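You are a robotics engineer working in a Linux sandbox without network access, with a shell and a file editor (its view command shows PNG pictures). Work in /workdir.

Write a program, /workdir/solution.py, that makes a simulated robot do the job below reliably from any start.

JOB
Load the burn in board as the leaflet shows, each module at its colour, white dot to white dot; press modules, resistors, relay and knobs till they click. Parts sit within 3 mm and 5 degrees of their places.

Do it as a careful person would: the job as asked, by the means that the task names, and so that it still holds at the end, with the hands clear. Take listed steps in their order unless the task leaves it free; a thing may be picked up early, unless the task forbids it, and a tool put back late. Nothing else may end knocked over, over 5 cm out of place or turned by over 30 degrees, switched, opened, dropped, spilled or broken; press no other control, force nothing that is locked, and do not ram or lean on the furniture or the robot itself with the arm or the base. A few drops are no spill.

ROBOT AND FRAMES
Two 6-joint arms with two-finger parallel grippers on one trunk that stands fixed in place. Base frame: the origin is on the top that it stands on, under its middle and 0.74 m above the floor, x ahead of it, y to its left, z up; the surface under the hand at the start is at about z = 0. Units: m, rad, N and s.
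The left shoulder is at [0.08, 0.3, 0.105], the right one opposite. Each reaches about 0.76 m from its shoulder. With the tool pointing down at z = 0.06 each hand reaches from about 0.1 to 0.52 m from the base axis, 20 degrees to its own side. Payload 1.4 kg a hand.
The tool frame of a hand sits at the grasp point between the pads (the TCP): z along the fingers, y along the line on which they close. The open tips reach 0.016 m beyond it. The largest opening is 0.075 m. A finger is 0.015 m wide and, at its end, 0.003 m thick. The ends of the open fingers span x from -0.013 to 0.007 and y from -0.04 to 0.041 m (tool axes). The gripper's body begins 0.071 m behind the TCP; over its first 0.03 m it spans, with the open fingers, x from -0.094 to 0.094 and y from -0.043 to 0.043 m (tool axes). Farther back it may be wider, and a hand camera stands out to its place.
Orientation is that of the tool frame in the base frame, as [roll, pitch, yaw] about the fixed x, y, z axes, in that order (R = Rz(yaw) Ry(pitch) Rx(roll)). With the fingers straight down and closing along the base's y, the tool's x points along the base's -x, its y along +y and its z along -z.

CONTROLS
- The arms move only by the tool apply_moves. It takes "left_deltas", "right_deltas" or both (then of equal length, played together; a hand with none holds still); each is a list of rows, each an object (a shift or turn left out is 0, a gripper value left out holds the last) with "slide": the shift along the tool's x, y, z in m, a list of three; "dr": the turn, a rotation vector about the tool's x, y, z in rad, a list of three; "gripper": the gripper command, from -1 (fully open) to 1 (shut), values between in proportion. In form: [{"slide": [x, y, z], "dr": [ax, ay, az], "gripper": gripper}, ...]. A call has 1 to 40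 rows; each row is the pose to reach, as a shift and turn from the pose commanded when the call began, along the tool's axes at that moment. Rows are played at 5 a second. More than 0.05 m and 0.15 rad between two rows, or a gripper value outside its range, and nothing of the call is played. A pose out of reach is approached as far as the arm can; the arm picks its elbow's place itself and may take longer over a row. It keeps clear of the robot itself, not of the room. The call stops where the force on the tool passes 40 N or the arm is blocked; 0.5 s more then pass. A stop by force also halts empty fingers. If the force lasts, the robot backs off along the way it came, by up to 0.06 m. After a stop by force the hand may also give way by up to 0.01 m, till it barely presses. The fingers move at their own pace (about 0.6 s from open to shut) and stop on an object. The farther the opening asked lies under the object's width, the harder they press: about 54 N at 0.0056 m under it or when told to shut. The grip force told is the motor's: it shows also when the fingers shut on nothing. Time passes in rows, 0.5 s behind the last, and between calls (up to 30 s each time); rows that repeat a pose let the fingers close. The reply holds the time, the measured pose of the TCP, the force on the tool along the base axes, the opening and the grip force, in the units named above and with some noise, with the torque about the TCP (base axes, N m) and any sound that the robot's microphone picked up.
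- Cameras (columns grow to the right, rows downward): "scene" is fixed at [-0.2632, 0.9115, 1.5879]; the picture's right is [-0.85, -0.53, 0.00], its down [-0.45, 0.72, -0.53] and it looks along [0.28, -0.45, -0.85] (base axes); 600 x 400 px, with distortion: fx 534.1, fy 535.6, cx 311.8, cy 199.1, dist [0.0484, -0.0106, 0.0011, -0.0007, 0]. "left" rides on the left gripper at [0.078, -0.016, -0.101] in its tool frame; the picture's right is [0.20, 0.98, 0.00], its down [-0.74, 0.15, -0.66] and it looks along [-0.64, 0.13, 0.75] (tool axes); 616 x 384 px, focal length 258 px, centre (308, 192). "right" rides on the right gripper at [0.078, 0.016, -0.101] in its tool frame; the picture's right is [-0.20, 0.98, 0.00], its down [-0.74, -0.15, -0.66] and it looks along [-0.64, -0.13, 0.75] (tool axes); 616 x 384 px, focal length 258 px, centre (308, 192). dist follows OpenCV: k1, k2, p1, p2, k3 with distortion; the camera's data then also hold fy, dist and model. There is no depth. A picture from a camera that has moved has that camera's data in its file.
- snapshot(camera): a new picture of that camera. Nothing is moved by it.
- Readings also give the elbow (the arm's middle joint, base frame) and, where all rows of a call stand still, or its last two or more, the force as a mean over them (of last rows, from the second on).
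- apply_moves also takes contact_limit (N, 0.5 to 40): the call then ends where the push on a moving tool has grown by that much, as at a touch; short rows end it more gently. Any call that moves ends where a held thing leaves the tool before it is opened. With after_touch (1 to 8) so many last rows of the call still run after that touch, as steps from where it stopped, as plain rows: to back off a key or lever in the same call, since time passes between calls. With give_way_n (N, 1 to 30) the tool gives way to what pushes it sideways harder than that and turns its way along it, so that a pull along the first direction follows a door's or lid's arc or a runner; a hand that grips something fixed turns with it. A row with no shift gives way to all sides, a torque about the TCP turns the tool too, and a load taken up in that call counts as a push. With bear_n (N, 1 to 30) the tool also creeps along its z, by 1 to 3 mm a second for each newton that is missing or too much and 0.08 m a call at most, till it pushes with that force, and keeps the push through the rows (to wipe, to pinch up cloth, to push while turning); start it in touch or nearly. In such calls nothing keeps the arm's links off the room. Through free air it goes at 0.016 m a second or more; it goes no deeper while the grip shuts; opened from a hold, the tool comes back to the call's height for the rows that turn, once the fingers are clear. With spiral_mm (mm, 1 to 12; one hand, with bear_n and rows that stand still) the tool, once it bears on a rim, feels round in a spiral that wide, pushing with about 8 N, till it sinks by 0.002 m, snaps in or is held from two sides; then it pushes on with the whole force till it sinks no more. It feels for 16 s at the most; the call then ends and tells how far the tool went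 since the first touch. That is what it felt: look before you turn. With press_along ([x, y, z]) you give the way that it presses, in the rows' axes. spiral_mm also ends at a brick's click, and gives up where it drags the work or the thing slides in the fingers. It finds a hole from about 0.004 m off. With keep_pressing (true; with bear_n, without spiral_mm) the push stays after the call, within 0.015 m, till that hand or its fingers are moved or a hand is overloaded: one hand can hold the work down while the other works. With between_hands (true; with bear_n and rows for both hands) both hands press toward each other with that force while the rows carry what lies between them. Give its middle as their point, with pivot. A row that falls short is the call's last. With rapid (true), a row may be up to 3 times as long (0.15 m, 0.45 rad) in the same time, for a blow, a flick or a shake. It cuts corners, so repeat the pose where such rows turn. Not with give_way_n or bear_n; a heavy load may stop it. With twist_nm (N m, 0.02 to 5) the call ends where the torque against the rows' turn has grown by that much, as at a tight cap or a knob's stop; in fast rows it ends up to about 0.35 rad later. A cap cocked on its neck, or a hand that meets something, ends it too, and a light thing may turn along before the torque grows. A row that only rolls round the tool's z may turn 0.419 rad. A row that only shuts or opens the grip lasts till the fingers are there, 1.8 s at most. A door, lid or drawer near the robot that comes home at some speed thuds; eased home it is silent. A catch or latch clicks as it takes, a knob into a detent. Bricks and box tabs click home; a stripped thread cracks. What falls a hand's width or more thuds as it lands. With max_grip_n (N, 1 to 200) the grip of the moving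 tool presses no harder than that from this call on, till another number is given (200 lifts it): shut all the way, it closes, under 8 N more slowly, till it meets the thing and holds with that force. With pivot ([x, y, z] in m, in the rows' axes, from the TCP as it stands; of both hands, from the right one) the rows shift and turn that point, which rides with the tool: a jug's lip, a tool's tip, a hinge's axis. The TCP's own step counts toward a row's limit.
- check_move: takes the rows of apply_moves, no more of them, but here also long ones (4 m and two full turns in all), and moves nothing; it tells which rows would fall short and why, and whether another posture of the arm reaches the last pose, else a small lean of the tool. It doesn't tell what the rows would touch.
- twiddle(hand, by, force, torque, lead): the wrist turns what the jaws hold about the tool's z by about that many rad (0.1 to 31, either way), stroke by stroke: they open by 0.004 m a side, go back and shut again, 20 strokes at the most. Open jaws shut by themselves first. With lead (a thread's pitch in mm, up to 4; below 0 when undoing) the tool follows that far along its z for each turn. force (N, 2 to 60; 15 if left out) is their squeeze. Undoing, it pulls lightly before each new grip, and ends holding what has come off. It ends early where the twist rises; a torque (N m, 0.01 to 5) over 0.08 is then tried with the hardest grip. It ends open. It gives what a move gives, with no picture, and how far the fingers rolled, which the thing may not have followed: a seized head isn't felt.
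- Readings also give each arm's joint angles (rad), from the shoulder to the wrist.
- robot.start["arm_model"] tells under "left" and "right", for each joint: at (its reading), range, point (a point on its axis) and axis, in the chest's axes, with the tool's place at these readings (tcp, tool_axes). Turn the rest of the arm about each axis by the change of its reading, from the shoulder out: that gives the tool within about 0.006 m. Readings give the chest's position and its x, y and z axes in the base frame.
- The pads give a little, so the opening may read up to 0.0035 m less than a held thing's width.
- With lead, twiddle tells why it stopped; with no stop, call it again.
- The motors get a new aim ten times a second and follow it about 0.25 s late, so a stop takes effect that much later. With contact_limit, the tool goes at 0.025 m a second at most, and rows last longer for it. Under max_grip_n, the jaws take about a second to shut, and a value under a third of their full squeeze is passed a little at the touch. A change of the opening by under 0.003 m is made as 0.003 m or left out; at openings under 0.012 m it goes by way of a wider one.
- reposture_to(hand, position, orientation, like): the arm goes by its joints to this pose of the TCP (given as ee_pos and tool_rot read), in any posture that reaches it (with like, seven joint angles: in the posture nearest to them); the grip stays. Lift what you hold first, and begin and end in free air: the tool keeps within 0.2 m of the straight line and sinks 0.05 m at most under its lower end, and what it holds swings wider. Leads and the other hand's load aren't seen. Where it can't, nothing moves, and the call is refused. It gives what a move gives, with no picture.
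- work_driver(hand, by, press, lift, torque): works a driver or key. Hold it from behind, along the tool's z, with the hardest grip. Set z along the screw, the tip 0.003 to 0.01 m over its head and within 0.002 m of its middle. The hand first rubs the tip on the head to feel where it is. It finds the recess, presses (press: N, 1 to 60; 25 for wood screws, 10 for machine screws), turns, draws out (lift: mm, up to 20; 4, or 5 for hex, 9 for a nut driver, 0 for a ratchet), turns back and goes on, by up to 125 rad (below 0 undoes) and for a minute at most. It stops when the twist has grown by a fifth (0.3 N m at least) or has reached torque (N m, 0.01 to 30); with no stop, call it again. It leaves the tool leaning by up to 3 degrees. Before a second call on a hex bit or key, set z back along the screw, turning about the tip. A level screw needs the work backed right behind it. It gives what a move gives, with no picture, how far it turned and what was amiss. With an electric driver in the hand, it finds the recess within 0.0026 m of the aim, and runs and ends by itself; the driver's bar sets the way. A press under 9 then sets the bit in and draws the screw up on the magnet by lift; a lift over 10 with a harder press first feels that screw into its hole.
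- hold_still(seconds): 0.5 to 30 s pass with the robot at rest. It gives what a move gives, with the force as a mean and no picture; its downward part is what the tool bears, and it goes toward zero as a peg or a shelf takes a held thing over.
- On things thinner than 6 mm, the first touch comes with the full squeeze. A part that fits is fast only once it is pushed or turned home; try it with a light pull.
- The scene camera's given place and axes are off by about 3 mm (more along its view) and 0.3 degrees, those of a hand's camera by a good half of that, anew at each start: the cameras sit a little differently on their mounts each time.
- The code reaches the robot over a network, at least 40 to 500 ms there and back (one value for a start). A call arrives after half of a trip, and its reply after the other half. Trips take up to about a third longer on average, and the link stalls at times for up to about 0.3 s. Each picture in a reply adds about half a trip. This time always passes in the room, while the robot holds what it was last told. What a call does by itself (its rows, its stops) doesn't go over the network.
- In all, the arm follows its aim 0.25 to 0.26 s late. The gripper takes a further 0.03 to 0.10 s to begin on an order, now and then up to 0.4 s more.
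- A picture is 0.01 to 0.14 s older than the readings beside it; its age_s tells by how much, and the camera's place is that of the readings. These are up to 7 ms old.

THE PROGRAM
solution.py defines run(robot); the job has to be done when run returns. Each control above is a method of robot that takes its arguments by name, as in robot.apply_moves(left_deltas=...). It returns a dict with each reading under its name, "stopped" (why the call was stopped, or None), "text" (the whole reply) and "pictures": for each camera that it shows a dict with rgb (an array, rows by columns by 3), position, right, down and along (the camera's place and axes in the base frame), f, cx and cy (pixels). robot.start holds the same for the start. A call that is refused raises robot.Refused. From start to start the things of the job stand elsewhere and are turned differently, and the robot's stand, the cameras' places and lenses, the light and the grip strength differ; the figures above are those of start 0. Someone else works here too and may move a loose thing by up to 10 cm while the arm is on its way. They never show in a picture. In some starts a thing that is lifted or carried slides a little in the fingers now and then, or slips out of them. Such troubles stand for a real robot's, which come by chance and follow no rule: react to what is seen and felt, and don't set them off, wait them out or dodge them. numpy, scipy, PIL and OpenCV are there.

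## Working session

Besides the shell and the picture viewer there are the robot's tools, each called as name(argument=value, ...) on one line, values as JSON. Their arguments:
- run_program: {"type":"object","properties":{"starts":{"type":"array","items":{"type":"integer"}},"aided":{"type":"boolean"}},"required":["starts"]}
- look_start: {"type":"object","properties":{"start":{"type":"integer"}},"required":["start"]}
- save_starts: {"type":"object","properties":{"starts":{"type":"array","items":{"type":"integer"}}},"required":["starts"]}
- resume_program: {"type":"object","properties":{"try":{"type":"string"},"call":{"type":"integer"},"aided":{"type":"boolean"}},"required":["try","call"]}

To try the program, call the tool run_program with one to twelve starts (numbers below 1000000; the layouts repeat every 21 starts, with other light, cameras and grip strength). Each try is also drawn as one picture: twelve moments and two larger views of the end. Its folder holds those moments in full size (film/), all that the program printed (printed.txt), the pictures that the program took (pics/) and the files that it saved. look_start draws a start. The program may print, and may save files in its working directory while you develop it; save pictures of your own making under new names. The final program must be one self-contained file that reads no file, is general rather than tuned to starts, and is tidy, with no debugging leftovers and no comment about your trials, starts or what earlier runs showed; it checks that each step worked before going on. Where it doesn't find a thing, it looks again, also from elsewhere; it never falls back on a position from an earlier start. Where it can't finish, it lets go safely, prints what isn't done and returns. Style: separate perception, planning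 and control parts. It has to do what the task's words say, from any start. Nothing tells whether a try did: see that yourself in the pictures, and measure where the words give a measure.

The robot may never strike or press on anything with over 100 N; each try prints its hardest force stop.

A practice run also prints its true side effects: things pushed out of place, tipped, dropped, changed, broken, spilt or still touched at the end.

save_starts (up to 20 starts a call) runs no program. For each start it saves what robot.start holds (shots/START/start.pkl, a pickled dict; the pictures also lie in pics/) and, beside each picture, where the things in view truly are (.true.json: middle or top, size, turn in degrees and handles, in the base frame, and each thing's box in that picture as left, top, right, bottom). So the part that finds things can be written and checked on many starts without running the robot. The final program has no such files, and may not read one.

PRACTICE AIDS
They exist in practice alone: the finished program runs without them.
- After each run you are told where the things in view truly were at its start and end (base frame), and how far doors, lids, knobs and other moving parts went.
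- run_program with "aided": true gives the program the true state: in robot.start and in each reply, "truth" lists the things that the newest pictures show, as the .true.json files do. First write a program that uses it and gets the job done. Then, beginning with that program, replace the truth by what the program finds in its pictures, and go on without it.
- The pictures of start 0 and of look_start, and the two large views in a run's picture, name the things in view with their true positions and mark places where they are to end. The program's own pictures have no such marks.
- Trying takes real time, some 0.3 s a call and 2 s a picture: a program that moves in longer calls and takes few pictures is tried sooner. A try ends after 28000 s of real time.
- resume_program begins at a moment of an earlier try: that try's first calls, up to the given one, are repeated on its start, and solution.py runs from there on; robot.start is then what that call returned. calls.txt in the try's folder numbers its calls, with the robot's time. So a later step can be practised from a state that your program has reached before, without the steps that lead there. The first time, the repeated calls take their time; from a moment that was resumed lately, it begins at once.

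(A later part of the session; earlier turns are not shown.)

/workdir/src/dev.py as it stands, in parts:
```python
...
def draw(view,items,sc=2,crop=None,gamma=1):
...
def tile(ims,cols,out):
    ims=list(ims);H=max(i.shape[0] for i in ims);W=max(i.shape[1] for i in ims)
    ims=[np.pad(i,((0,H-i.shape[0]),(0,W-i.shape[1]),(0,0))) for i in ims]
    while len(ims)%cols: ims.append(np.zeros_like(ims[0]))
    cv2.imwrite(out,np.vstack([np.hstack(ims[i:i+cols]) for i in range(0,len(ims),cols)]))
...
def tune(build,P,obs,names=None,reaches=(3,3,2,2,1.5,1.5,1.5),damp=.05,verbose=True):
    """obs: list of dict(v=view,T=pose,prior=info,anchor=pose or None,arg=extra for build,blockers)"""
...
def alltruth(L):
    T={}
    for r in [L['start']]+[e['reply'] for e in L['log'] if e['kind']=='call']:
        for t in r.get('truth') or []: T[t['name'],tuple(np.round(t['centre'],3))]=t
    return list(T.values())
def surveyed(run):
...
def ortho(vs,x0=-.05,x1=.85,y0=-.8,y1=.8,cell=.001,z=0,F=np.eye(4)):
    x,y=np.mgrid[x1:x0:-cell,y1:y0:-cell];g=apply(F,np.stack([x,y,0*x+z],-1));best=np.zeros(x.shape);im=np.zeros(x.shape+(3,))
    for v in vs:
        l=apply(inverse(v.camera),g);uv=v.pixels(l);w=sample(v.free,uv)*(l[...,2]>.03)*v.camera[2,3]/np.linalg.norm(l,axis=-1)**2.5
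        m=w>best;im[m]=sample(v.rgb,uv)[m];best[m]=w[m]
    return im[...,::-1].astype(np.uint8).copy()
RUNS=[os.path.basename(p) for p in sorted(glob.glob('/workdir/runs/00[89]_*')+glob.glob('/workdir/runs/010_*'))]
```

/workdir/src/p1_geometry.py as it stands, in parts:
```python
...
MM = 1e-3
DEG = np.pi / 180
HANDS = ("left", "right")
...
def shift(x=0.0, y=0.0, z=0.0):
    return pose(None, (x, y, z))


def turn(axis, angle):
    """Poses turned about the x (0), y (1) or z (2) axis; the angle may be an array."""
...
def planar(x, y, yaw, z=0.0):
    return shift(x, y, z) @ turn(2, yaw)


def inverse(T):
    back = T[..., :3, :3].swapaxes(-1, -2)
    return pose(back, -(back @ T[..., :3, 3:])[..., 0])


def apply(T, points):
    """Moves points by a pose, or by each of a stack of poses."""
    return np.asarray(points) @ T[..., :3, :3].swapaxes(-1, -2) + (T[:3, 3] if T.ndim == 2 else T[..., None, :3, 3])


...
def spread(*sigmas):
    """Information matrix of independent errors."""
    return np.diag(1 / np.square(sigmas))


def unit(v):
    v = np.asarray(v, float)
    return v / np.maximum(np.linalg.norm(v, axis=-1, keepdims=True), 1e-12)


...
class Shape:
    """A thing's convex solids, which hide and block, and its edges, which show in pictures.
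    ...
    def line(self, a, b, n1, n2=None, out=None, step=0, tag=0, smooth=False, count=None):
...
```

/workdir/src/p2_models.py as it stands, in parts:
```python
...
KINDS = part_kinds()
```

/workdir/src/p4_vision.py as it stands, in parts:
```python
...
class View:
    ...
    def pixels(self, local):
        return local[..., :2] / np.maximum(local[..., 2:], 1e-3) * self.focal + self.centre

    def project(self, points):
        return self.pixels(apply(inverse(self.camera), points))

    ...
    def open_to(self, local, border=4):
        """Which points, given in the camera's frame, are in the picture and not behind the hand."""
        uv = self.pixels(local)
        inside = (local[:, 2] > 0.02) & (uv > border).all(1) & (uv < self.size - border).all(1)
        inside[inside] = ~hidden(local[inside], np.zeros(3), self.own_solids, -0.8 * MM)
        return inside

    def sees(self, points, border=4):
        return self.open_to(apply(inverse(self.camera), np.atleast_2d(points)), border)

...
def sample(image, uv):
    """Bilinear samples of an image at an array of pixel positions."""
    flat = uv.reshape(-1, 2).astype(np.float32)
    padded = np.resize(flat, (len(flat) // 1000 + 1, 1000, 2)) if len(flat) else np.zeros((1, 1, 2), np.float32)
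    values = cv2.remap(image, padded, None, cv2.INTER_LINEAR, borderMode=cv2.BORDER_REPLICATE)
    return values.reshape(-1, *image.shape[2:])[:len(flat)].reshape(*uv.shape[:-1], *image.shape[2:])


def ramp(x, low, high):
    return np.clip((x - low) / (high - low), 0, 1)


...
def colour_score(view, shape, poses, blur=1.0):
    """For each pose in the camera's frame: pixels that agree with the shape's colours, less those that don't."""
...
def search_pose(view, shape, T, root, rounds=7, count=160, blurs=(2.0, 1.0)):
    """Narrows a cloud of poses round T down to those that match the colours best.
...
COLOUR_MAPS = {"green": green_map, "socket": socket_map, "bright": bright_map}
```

```bash
cd /workdir; rm -rf runs/009_start28 runs/010_start36; cat > tmp/a.py <<'EOF'
import sys;sys.path.insert(0,'/workdir/src')
from dev import *
cv2.setNumThreads(1)
for run in [r for r in RUNS if r.startswith('010')][int(sys.argv[1])::2]:
    L,arms,vs,board=surveyed(run)
    F=planar(board[0,3]-.35,board[1,3],0)
    cv2.imwrite(f'tmp/o_{run}.png',ortho(vs,F=F))
EOF
export OMP_NUM_THREADS=1 OPENBLAS_NUM_THREADS=1; time (python tmp/a.py 0 & python tmp/a.py 1; wait); python - <<'EOF'
import cv2,numpy as np,glob
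ims=[]
for r in ['009_start29','010_start34','010_start35','010_start39','010_start37','009_start27']:
    im=cv2.imread(f'tmp/o_{r}.png')[80:880,300:1300].copy()
    cv2.putText(im,r,(5,25),0,.9,(0,255,255),2)
    ims.append(cv2.resize(im,None,fx=.66,fy=.66,interpolation=cv2.INTER_AREA))
cv2.imwrite('tmp/a.png',np.vstack([np.hstack(ims[i:i+2]) for i in (0,2,4)]))
EOF
```

```text
real	1m21.281s
user	2m31.014s
sys	0m5.292s
```

View /workdir/tmp/a.png

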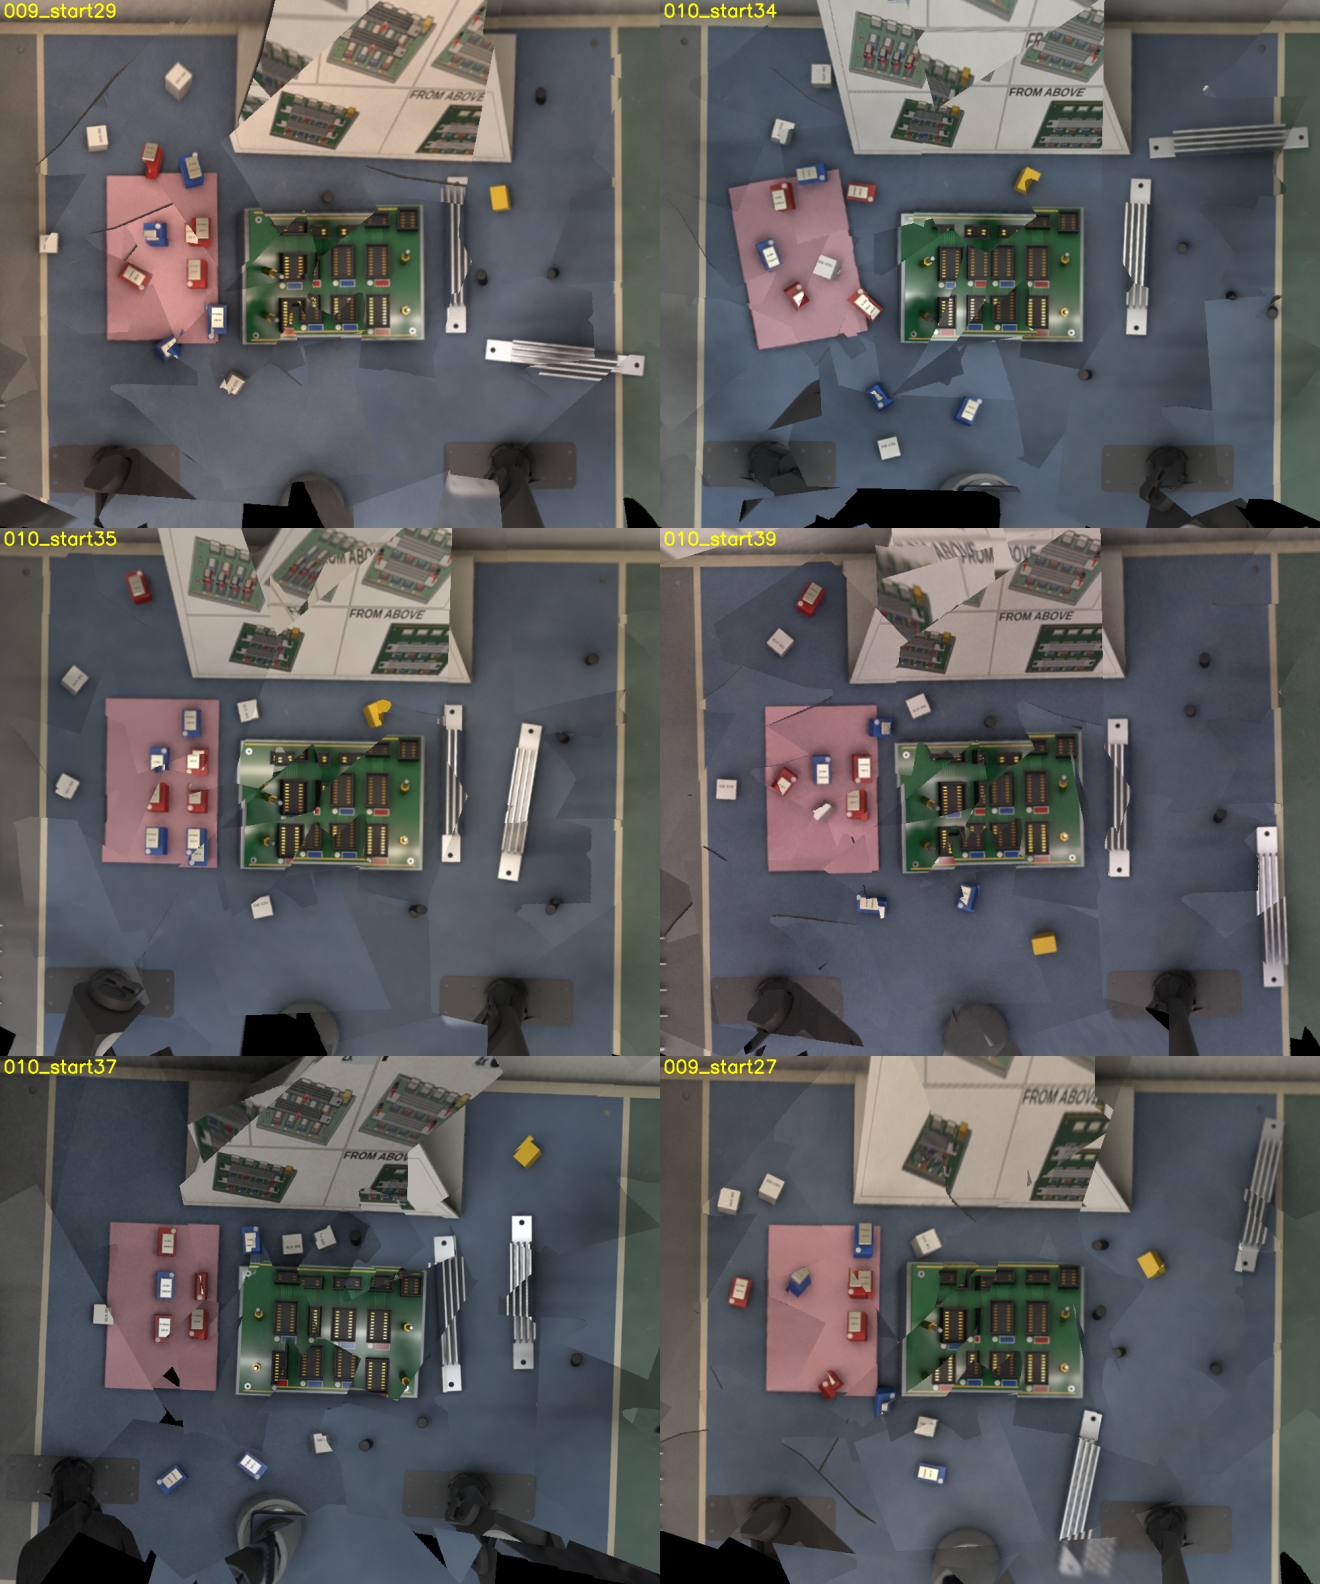

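```bash
cd /workdir; cat > tmp/col.py <<'EOF'
import sys;sys.path.insert(0,'/workdir/src')
from dev import *
cv2.setNumThreads(1)
def red0(v):
    r,g,b=cv2.split(v.rgb);return ramp((r-np.maximum(g,b))/(r+10),.35,.5)
def yel0(v):
    r,g,b=cv2.split(v.rgb);return ramp((np.minimum(r,g)-b)/(r+10),.25,.4)
def blue0(v):
    r,g,b=cv2.split(v.rgb);return ramp((b-r)/(b+10),.5,.62)
COLOUR_MAPS.update(red=red0,yellow=yel0,blue=blue0,lid=lambda v:v.rgb[...,0]*0+.5)
def kindof(t):
    n=t['name']
    for w,k in (('red hy','red module'),('blue hy','blue module'),('load res','resistor'),('push knob','knob'),('heat sink','heat sink'),('relay','relay')):
        if n.startswith(w): return k
def tpose(t):
    k=kindof(t);T=planar(*t['centre'][:2],t['yaw']*DEG,t['centre'][2])
    if k in('resistor','relay'): T=T@turn(0,np.pi/2)
    return T
if __name__=='__main__':
  for run in RUNS:
    L,arms,vs,board=surveyed(run);T=[t for t in alltruth(L) if kindof(t)]
    print(run,end=' ')
    for h in HANDS:
        own=[v for v in vs if v.hand==h]
        pts=np.array([[x,y,0] for x in(.15,.2,.25) for y in np.arange(-.3,.3,.03)]+[[x,y,0] for x in np.arange(.2,.6,.03) for y in(-.3,-.25,.37)])+[board[0,3]-.35,board[1,3],0]
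        B=np.array([np.median(sample(v.rgb,v.project(pts[v.sees(pts)])),0) for v in own if v.sees(pts).sum()>15])
        print(h,np.median(B,0).round(),B.sum(1).min().round()//3,B.sum(1).max().round()//3,'bright',np.median([np.percentile(v.rgb.reshape(-1,3),99,axis=0) for v in own],0).round(),end=' | ')
    print([ (t['size'],t['tilt']) for t in T if kindof(t)=='relay'])
EOF
python tmp/col.py
```

```text
008_start0 left [ 83.  92. 103.] 88.0 94.0 bright [212. 204. 189.] | right [101. 112. 125.] 110.0 117.0 bright [235. 225. 219.] | []
008_start5 left [ 77.  92. 111.] 82.0 104.0 bright [192. 187. 184.] | right [ 79.  95. 114.] 90.0 108.0 bright [191. 193. 193.] | []
009_start22 left [76. 84. 98.] 75.0 94.0 bright [189. 175. 166.] | right [ 87.  96. 110.] 84.0 107.0 bright [217. 201. 194.] | []
009_start23 left [75. 79. 89.] 70.0 90.0 bright [179. 163. 153.] | right [78. 83. 93.] 75.0 89.0 bright [187. 177. 165.] | [([0.022, 0.022, 0.032], 90)]
009_start24 left [109. 117. 136.] 113.0 137.0 bright [254. 240. 229.] | right [118. 127. 146.] 117.0 151.0 bright [255. 254. 249.] | []
009_start25 left [75. 85. 97.] 77.0 99.0 bright [187. 186. 176.] | right [81. 89. 99.] 82.0 97.0 bright [193. 179. 163.] | []
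009_start27 left [82. 87. 97.] 80.0 98.0 bright [197. 178. 162.] | right [ 81.  89. 100.] 76.0 102.0 bright [193. 179. 167.] | []
009_start29 left [ 98. 101. 109.] 90.0 106.0 bright [224. 198. 173.] | right [ 93.  99. 109.] 95.0 113.0 bright [212. 197. 182.] | [([0.022, 0.022, 0.032], 90)]
009_start30 left [77. 85. 99.] 81.0 91.0 bright [184. 173. 168.] | right [ 83.  92. 105.] 79.0 105.0 bright [198. 193. 184.] | []
009_start31 left [ 99. 107. 115.] 99.0 115.0 bright [222. 206. 183.] | right [117. 118. 124.] 99.0 124.0 bright [248. 223. 200.] | []
010_start28 left [79. 86. 97.] 82.0 98.0 bright [197. 188. 177.] | right [ 82.  90. 101.] 75.0 107.0 bright [196. 187. 175.] | []
010_start32 left [76. 86. 99.] 79.0 91.0 bright [191. 182. 167.] | right [67. 79. 93.] 71.0 88.0 bright [169. 171. 170.] | [([0.022, 0.022, 0.032], 90)]
010_start33 left [ 81.  90. 101.] 83.0 96.0 bright [195. 181. 174.] | right [ 88.  96. 109.] 89.0 108.0 bright [219. 211. 208.] | [([0.022, 0.022, 0.032], 90)]
010_start34 left [ 82.  94. 108.] 80.0 98.0 bright [196. 191. 180.] | right [ 80.  89. 101.] 76.0 95.0 bright [183. 178. 167.] | []
010_start35 left [82. 89. 98.] 82.0 96.0 bright [190. 181. 169.] | right [86. 91. 98.] 87.0 92.0 bright [201. 189. 173.] | []
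010_start37 left [60. 70. 81.] 67.0 73.0 bright [157. 154. 146.] | right [ 74.  86. 101.] 77.0 94.0 bright [180. 177. 167.] | []
010_start38 left [ 97. 107. 119.] 89.0 112.0 bright [219. 205. 188.] | right [ 99. 110. 124.] 100.0 121.0 bright [234. 223. 207.] | []
010_start39 left [79. 83. 96.] 82.0 93.0 bright [197. 176. 168.] | right [78. 83. 96.] 83.0 96.0 bright [193. 178. 167.] | []
010_start40 left [78. 87. 98.] 80.0 96.0 bright [181. 174. 164.] | right [ 91. 101. 115.] 95.0 113.0 bright [224. 211. 201.] | []
```

```bash
cd /workdir; cat > tmp/col2.py <<'EOF'
import sys;sys.path.insert(0,'/workdir/tmp')
from col import *
S={}
def add(k,c): S.setdefault(k,[]).append(c)
for run in RUNS:
    L,arms,vs,board=surveyed(run);T=[t for t in alltruth(L) if kindof(t)]
    for h in HANDS:
        own=[v for v in vs if v.hand==h]
        pts=np.array([[x,y,0] for x in(.15,.2,.25) for y in np.arange(-.3,.3,.03)]+[[x,y,0] for x in np.arange(.2,.6,.03) for y in(-.3,-.25,.37)])+[board[0,3]-.35,board[1,3],0]
        B=np.median(np.vstack([sample(v.rgb,v.project(pts[v.sees(pts)])) for v in own]),0)
        for v in own: v.rgb=v.rgb*(np.array([80,90,102])/B).astype(np.float32)
    offs=[]
    for v in vs:
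        off=[];it=[]
        for t in T:
            k=kindof(t);P=inverse(v.camera)@tpose(t)
            if 'module' in k and t['tilt']==0 and v.open_to(P[None,:3,3],20)[0] and np.linalg.norm(P[:3,3])<.4:
                root=np.diag([.008,.008,0,0,0,.01])[:,[0,1,5]]
                Q=search_pose(v,KINDS[k].shape,P,root,blurs=(3,2,1));sc,sh=colour_score(v,KINDS[k].shape,Q[None])
                if sc[0]>.35*sh[0]: off.append(np.r_[t['centre'][:2],((v.camera@Q)[:2,3]-t['centre'][:2])*1e3]);it.append((k,Q))
        if len(off)>2: offs.append(np.median(off,0)[2:])
        for k,Q in it:
            for c,p in KINDS[k].shape.patches.items():
                l=apply(Q,p[:,:3]);f=-((p[:,3:6]@Q[:3,:3].T)*unit(l)).sum(1)>.4
                for nm,m in(('top',p[:,5]>.5),('side',p[:,5]<.5)):
                    if (f&m).sum()>3: add(c+nm,np.median(sample(v.rgb,v.pixels(l[f&m])),0))
    offs=np.array(offs);print(run,len(offs),offs.mean(0).round(1),offs.std(0).round(1))
for k,c in S.items():
    c=np.array(c);r,g,b=c.T;m=c.max(1)
    print(k,len(c),'max',np.percentile(m,[2,20,50,80,98]).round(),'r-g',np.percentile((r-g)/(m+10),[2,20,50,80,98]).round(2),'b-g',np.percentile((b-g)/(m+10),[2,20,50,80,98]).round(2))
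EOF
time python tmp/col2.py
```

```text
008_start0 0 nan nan
008_start5 0 nan nan
009_start22 0 nan nan
009_start23 0 nan nan
009_start24 0 nan nan
009_start25 0 nan nan
009_start27 0 nan nan
009_start29 0 nan nan
009_start30 0 nan nan
009_start31 0 nan nan
010_start28 0 nan nan
010_start32 0 nan nan
010_start33 0 nan nan
010_start34 0 nan nan
010_start35 0 nan nan
010_start37 1 [ 8.  -9.8] [0. 0.]
010_start38 0 nan nan
010_start39 0 nan nan
010_start40 0 nan nan
redtop 47 max [105. 125. 139. 149. 165.] r-g [0.39 0.55 0.59 0.61 0.64] b-g [-0.05 -0.04 -0.04 -0.03  0.  ]
redside 35 max [ 85.  94. 100. 106. 123.] r-g [0.59 0.63 0.64 0.66 0.68] b-g [-0.03 -0.02 -0.01 -0.01  0.  ]
lidtop 47 max [134. 142. 151. 163. 217.] r-g [0.04 0.05 0.07 0.09 0.11] b-g [-0.13 -0.11 -0.1  -0.09 -0.07]/workdir/tmp/col2.py:27: RuntimeWarning: Mean of empty slice.
  offs=np.array(offs);print(run,len(offs),offs.mean(0).round(1),offs.std(0).round(1))
numpy/_core/_methods.py:144: RuntimeWarning: invalid value encountered in scalar divide
  ret = ret.dtype.type(ret / rcount)
numpy/_core/_methods.py:222: RuntimeWarning: Degrees of freedom <= 0 for slice
  ret = _var(a, axis=axis, dtype=dtype, out=out, ddof=ddof,
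numpy/_core/_methods.py:180: RuntimeWarning: invalid value encountered in divide
  arrmean = um.true_divide(arrmean, div, out=arrmean,
numpy/_core/_methods.py:214: RuntimeWarning: invalid value encountered in scalar divide
  ret = ret.dtype.type(ret / rcount)

real	0m15.947s
user	0m15.999s
sys	0m0.132s
```

```bash
cd /workdir; cat >> tmp/col.py <<'EOF'
def balanced(run):
    L,arms,vs,board=surveyed(run)
    for h in HANDS:
        own=[v for v in vs if v.hand==h]
        pts=np.array([[x,y,0] for x in(.15,.2,.25) for y in np.arange(-.3,.3,.03)]+[[x,y,0] for x in np.arange(.2,.6,.03) for y in(-.3,-.25,.37)])+[board[0,3]-.35,board[1,3],0]
        B=np.median(np.vstack([sample(v.rgb,v.project(pts[v.sees(pts)])) for v in own]),0)
        for v in own: v.rgb=v.rgb*(np.array([80,90,102])/B).astype(np.float32)
    return L,arms,vs,board,[t for t in alltruth(L) if kindof(t)]
EOF
cat > tmp/a.py <<'EOF'
import sys;sys.path.insert(0,'/workdir/tmp')
from col import *
ims=[];rng=np.random.default_rng(0)
for run in RUNS[::2]:
    L,arms,vs,board,T=balanced(run)
    for k in ['red module','blue module','blue module','resistor','resistor','knob','knob','heat sink']:
        ts=[t for t in T if kindof(t)==k];t=ts[rng.integers(len(ts))];c=np.array(t['centre'])
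        ok=[v for v in vs if v.sees(c,30)[0] and np.linalg.norm(v.camera[:3,3]-c)<.42]
        if not ok: ims.append(np.zeros((160,160,3),np.uint8));continue
        v=ok[rng.integers(len(ok))];u=v.project(c[None])[0]
        im=cv2.getRectSubPix(np.clip(v.rgb[...,::-1]*1.2,0,255).astype(np.uint8),(53,53),tuple(u));im=cv2.resize(im,None,fx=3,fy=3,interpolation=cv2.INTER_CUBIC);im[78:81,78:81]=(0,255,0);ims.append(im)
tile(ims,8,'tmp/a.png')
EOF
python tmp/a.py
```

```text
(no output)
```

View /workdir/tmp/a.png

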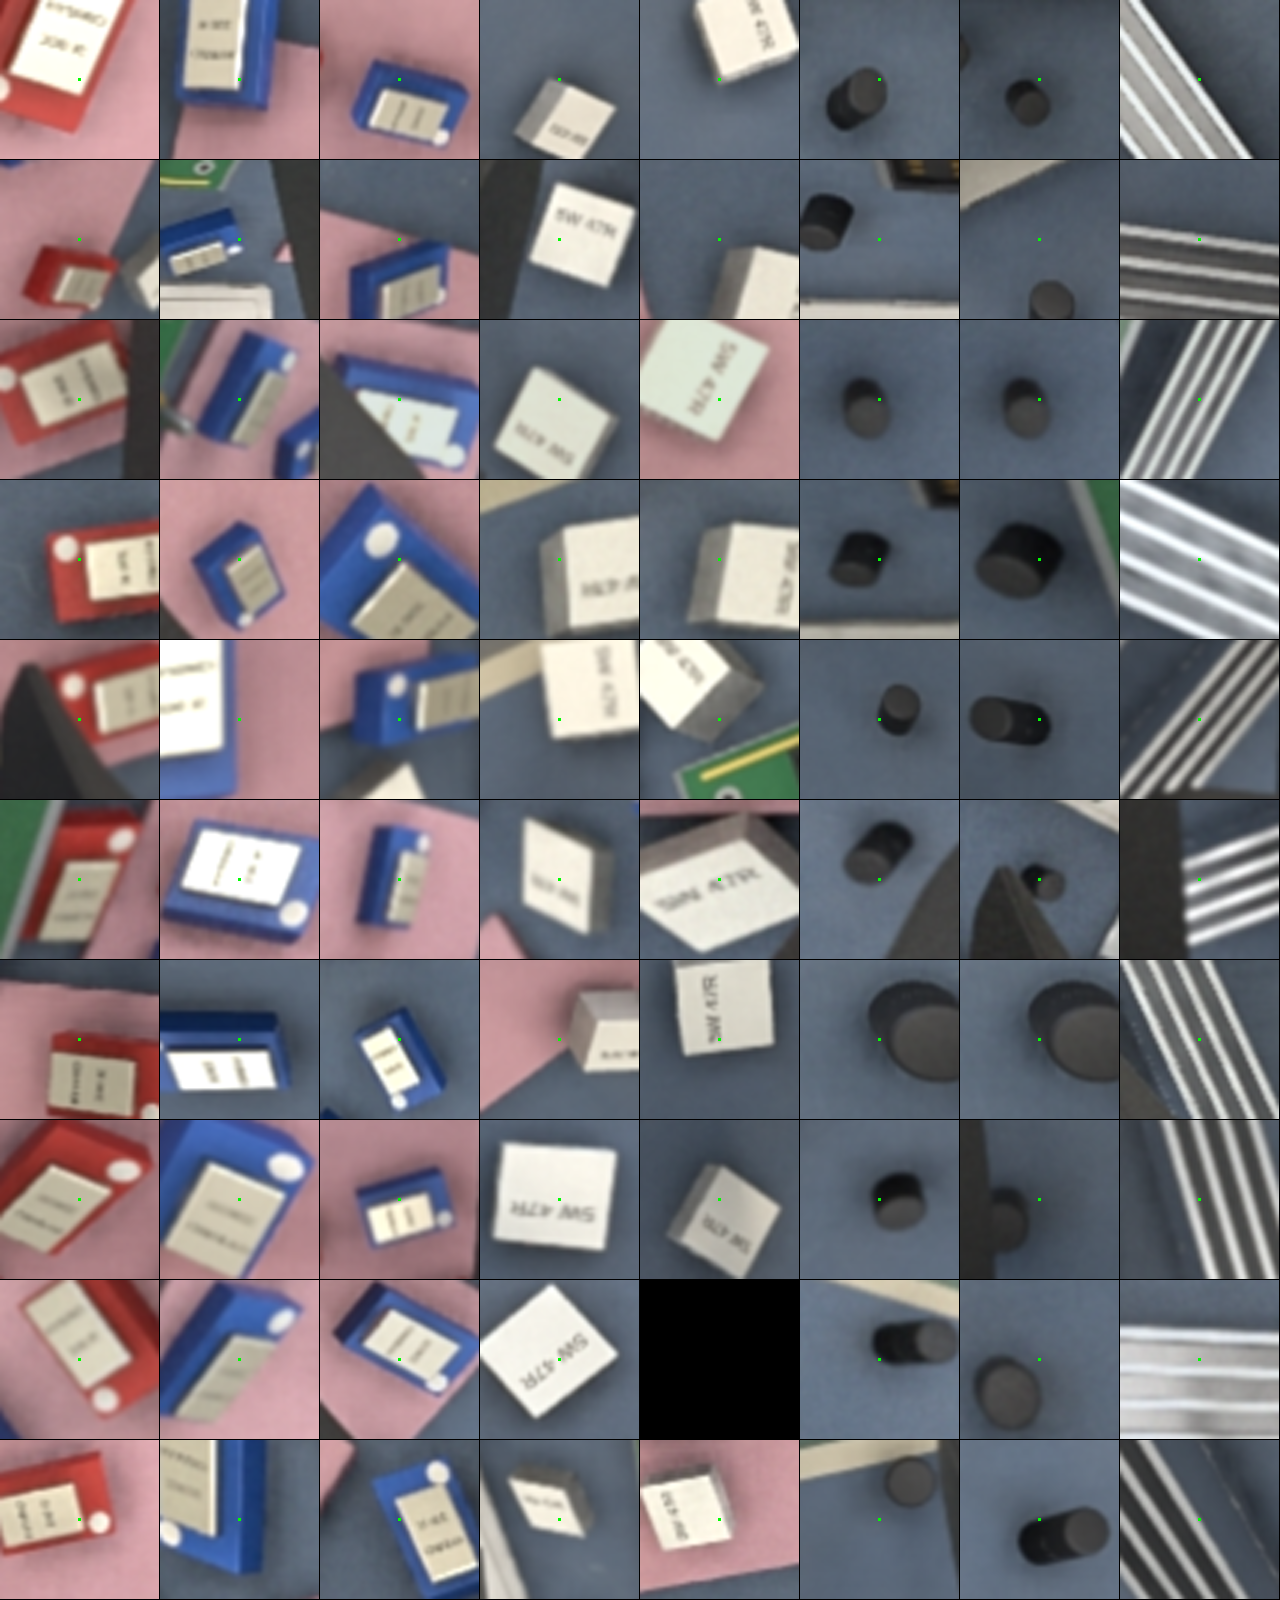

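```bash
cd /workdir; cat > tmp/a.py <<'EOF'
import sys;sys.path.insert(0,'/workdir/tmp')
from col import *
def leaflet(p):
    s=Shape(8*MM);w,d,h,e=p['w']*MM,p['d']*MM,p['h']*MM,p['e']*MM
    up=unit((d,0,h));n=np.array([-up[2],0,up[0]])
    s.line((0,-w,p['z']*MM),(0,w,p['z']*MM),n,out=-up,step=-1,count=50)
    s.line((d,-w,h),(d,w,h),n,out=up,count=50,tag=1)
    for k in(-1,1):
        s.line((0,k*w,p['z']*MM),(d,k*w,h),n,out=(0,k,0),count=40,tag=2)
        s.line((.02,k*p['v']*MM,0),(e,k*p['v']*MM,0),(0,k,0),out=(0,0,-1),count=20,tag=3)
    return s
P=dict(w=210,d=130,h=270,e=170,z=0,v=205)
ims=[]
for run in ['009_start25','010_start35']:
    L,arms,vs,board,T=balanced(run)
    F=shift(board[0,3]+.188,board[1,3])
    sc=[v.sees(apply(F,leaflet(P).edges[:,:3])).sum() for v in vs]
    for k in np.argsort(sc)[::-1][:3]:
        v=vs[k];ims.append(draw(v,[(leaflet(P),inverse(v.camera)@F)],sc=1.1))
tile(ims,2,'tmp/a.png')
EOF
python tmp/a.py
```

```text
(no output)
```

View /workdir/tmp/a.png

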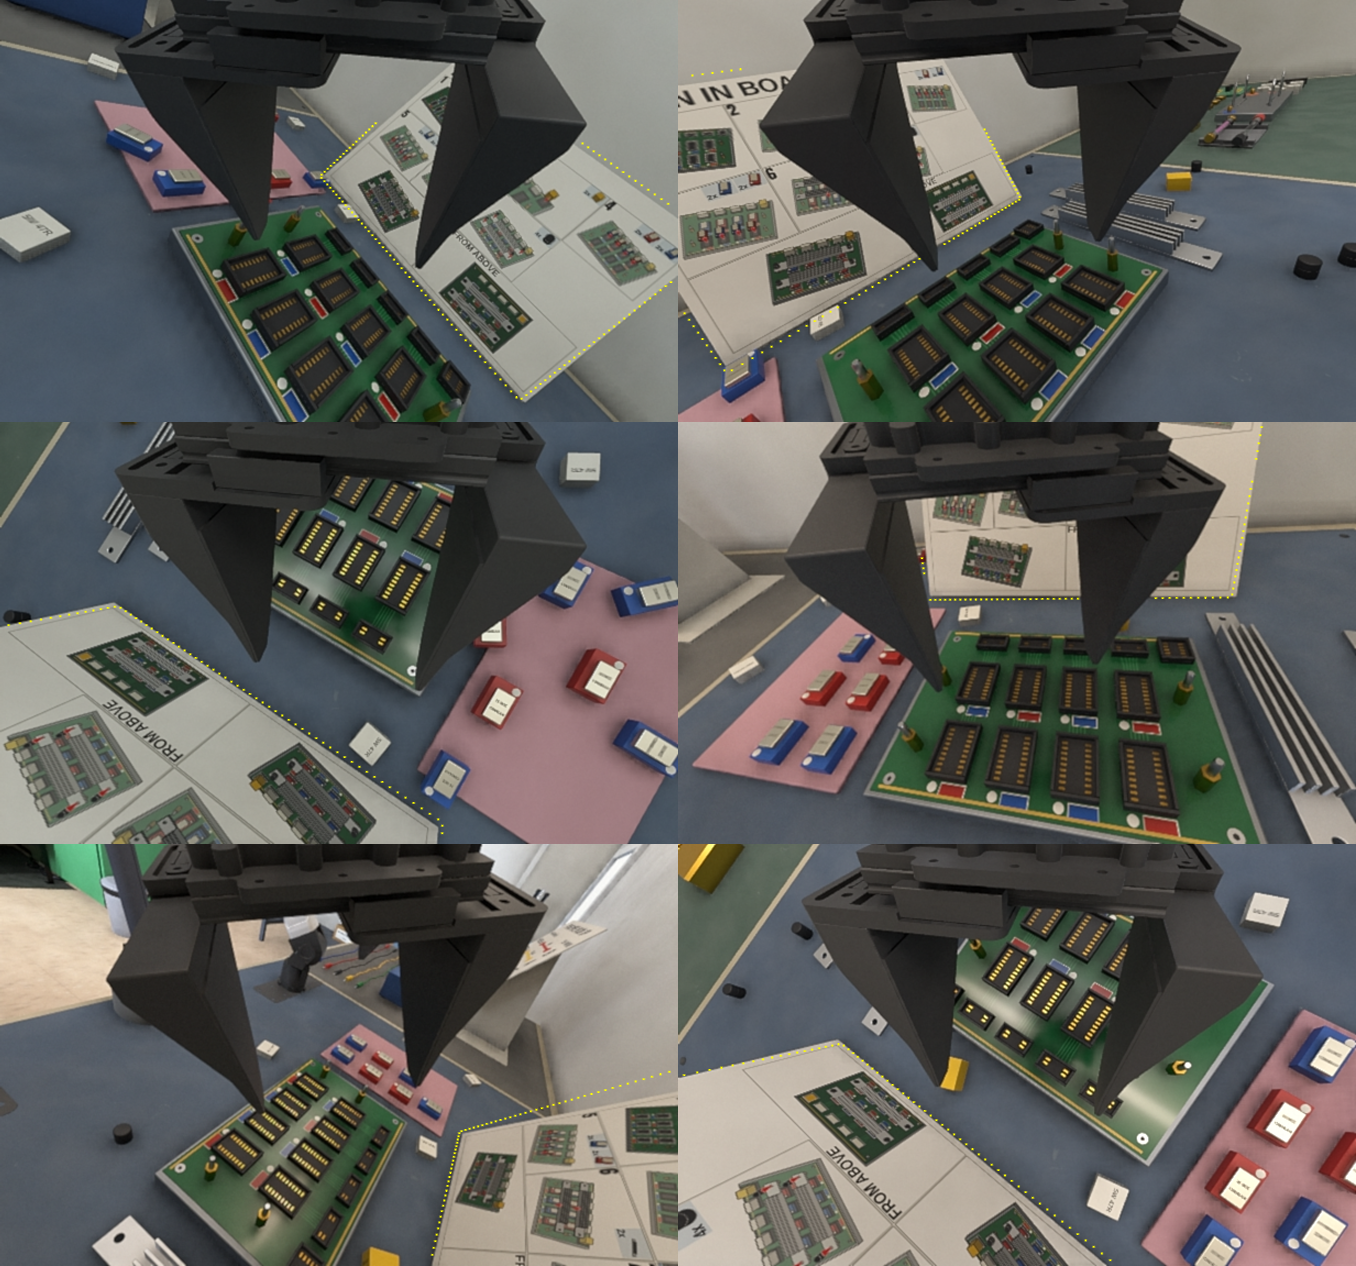

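```bash
cd /workdir; cat > tmp/a.py <<'EOF'
import sys;sys.path.insert(0,'/workdir/tmp')
from col import *
def leaflet(p):
    s=Shape(8*MM);w,d,h=p['w']*MM,p['d']*MM,p['h']*MM
    up=unit((d,0,h));n=np.array([-up[2],0,up[0]])
    s.line((0,-w,p['z']*MM),(0,w,p['z']*MM),n,out=-up,step=-1,count=50)
    s.line((d,-w,h),(d,w,h),n,out=up,count=50,tag=1)
    for k in(-1,1):
        s.line((0,k*w,p['z']*MM),(d,k*w,h),n,out=(0,k,0),count=40,tag=2)
    return s
P=dict(w=210,d=150,h=255,z=3)
obs=[]
for run in ['009_start25','010_start35','009_start27','010_start39']:
    L,arms,vs,board,T=balanced(run)
    F=shift(board[0,3]+.188,board[1,3])
    sc=[v.sees(apply(F,leaflet(P).edges[:,:3])).sum() for v in vs]
    for k in np.argsort(sc)[::-1][:4]:
        v=vs[k];obs.append(dict(v=v,T=inverse(v.camera)@F,prior=spread(.01,.01,.002,.004,.004,.03)))
P=tune(leaflet,P,obs,reaches=(14,12,10,8,8,6,6,4,4,3,3,2,2,2),damp=.002)
tile([draw(o['v'],[(leaflet(P),o['T'])],sc=.7) for o in obs[:9]],3,'tmp/a.png')
EOF
python tmp/a.py
```

```text
quality [0.8  0.92 0.99 0.95 0.96 0.99 1.   0.99 0.95 0.96 0.94 1.   0.93 0.95 1.   0.9 ]
{'w': 209.85, 'd': 148.97, 'h': 258.31, 'z': 4.66}
0 570 med -0.00 medabs 0.07 strength 60; 1 32 med -0.04 medabs 0.41 strength 1; 2 469 med 0.00 medabs 0.07 strength 58; 
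```

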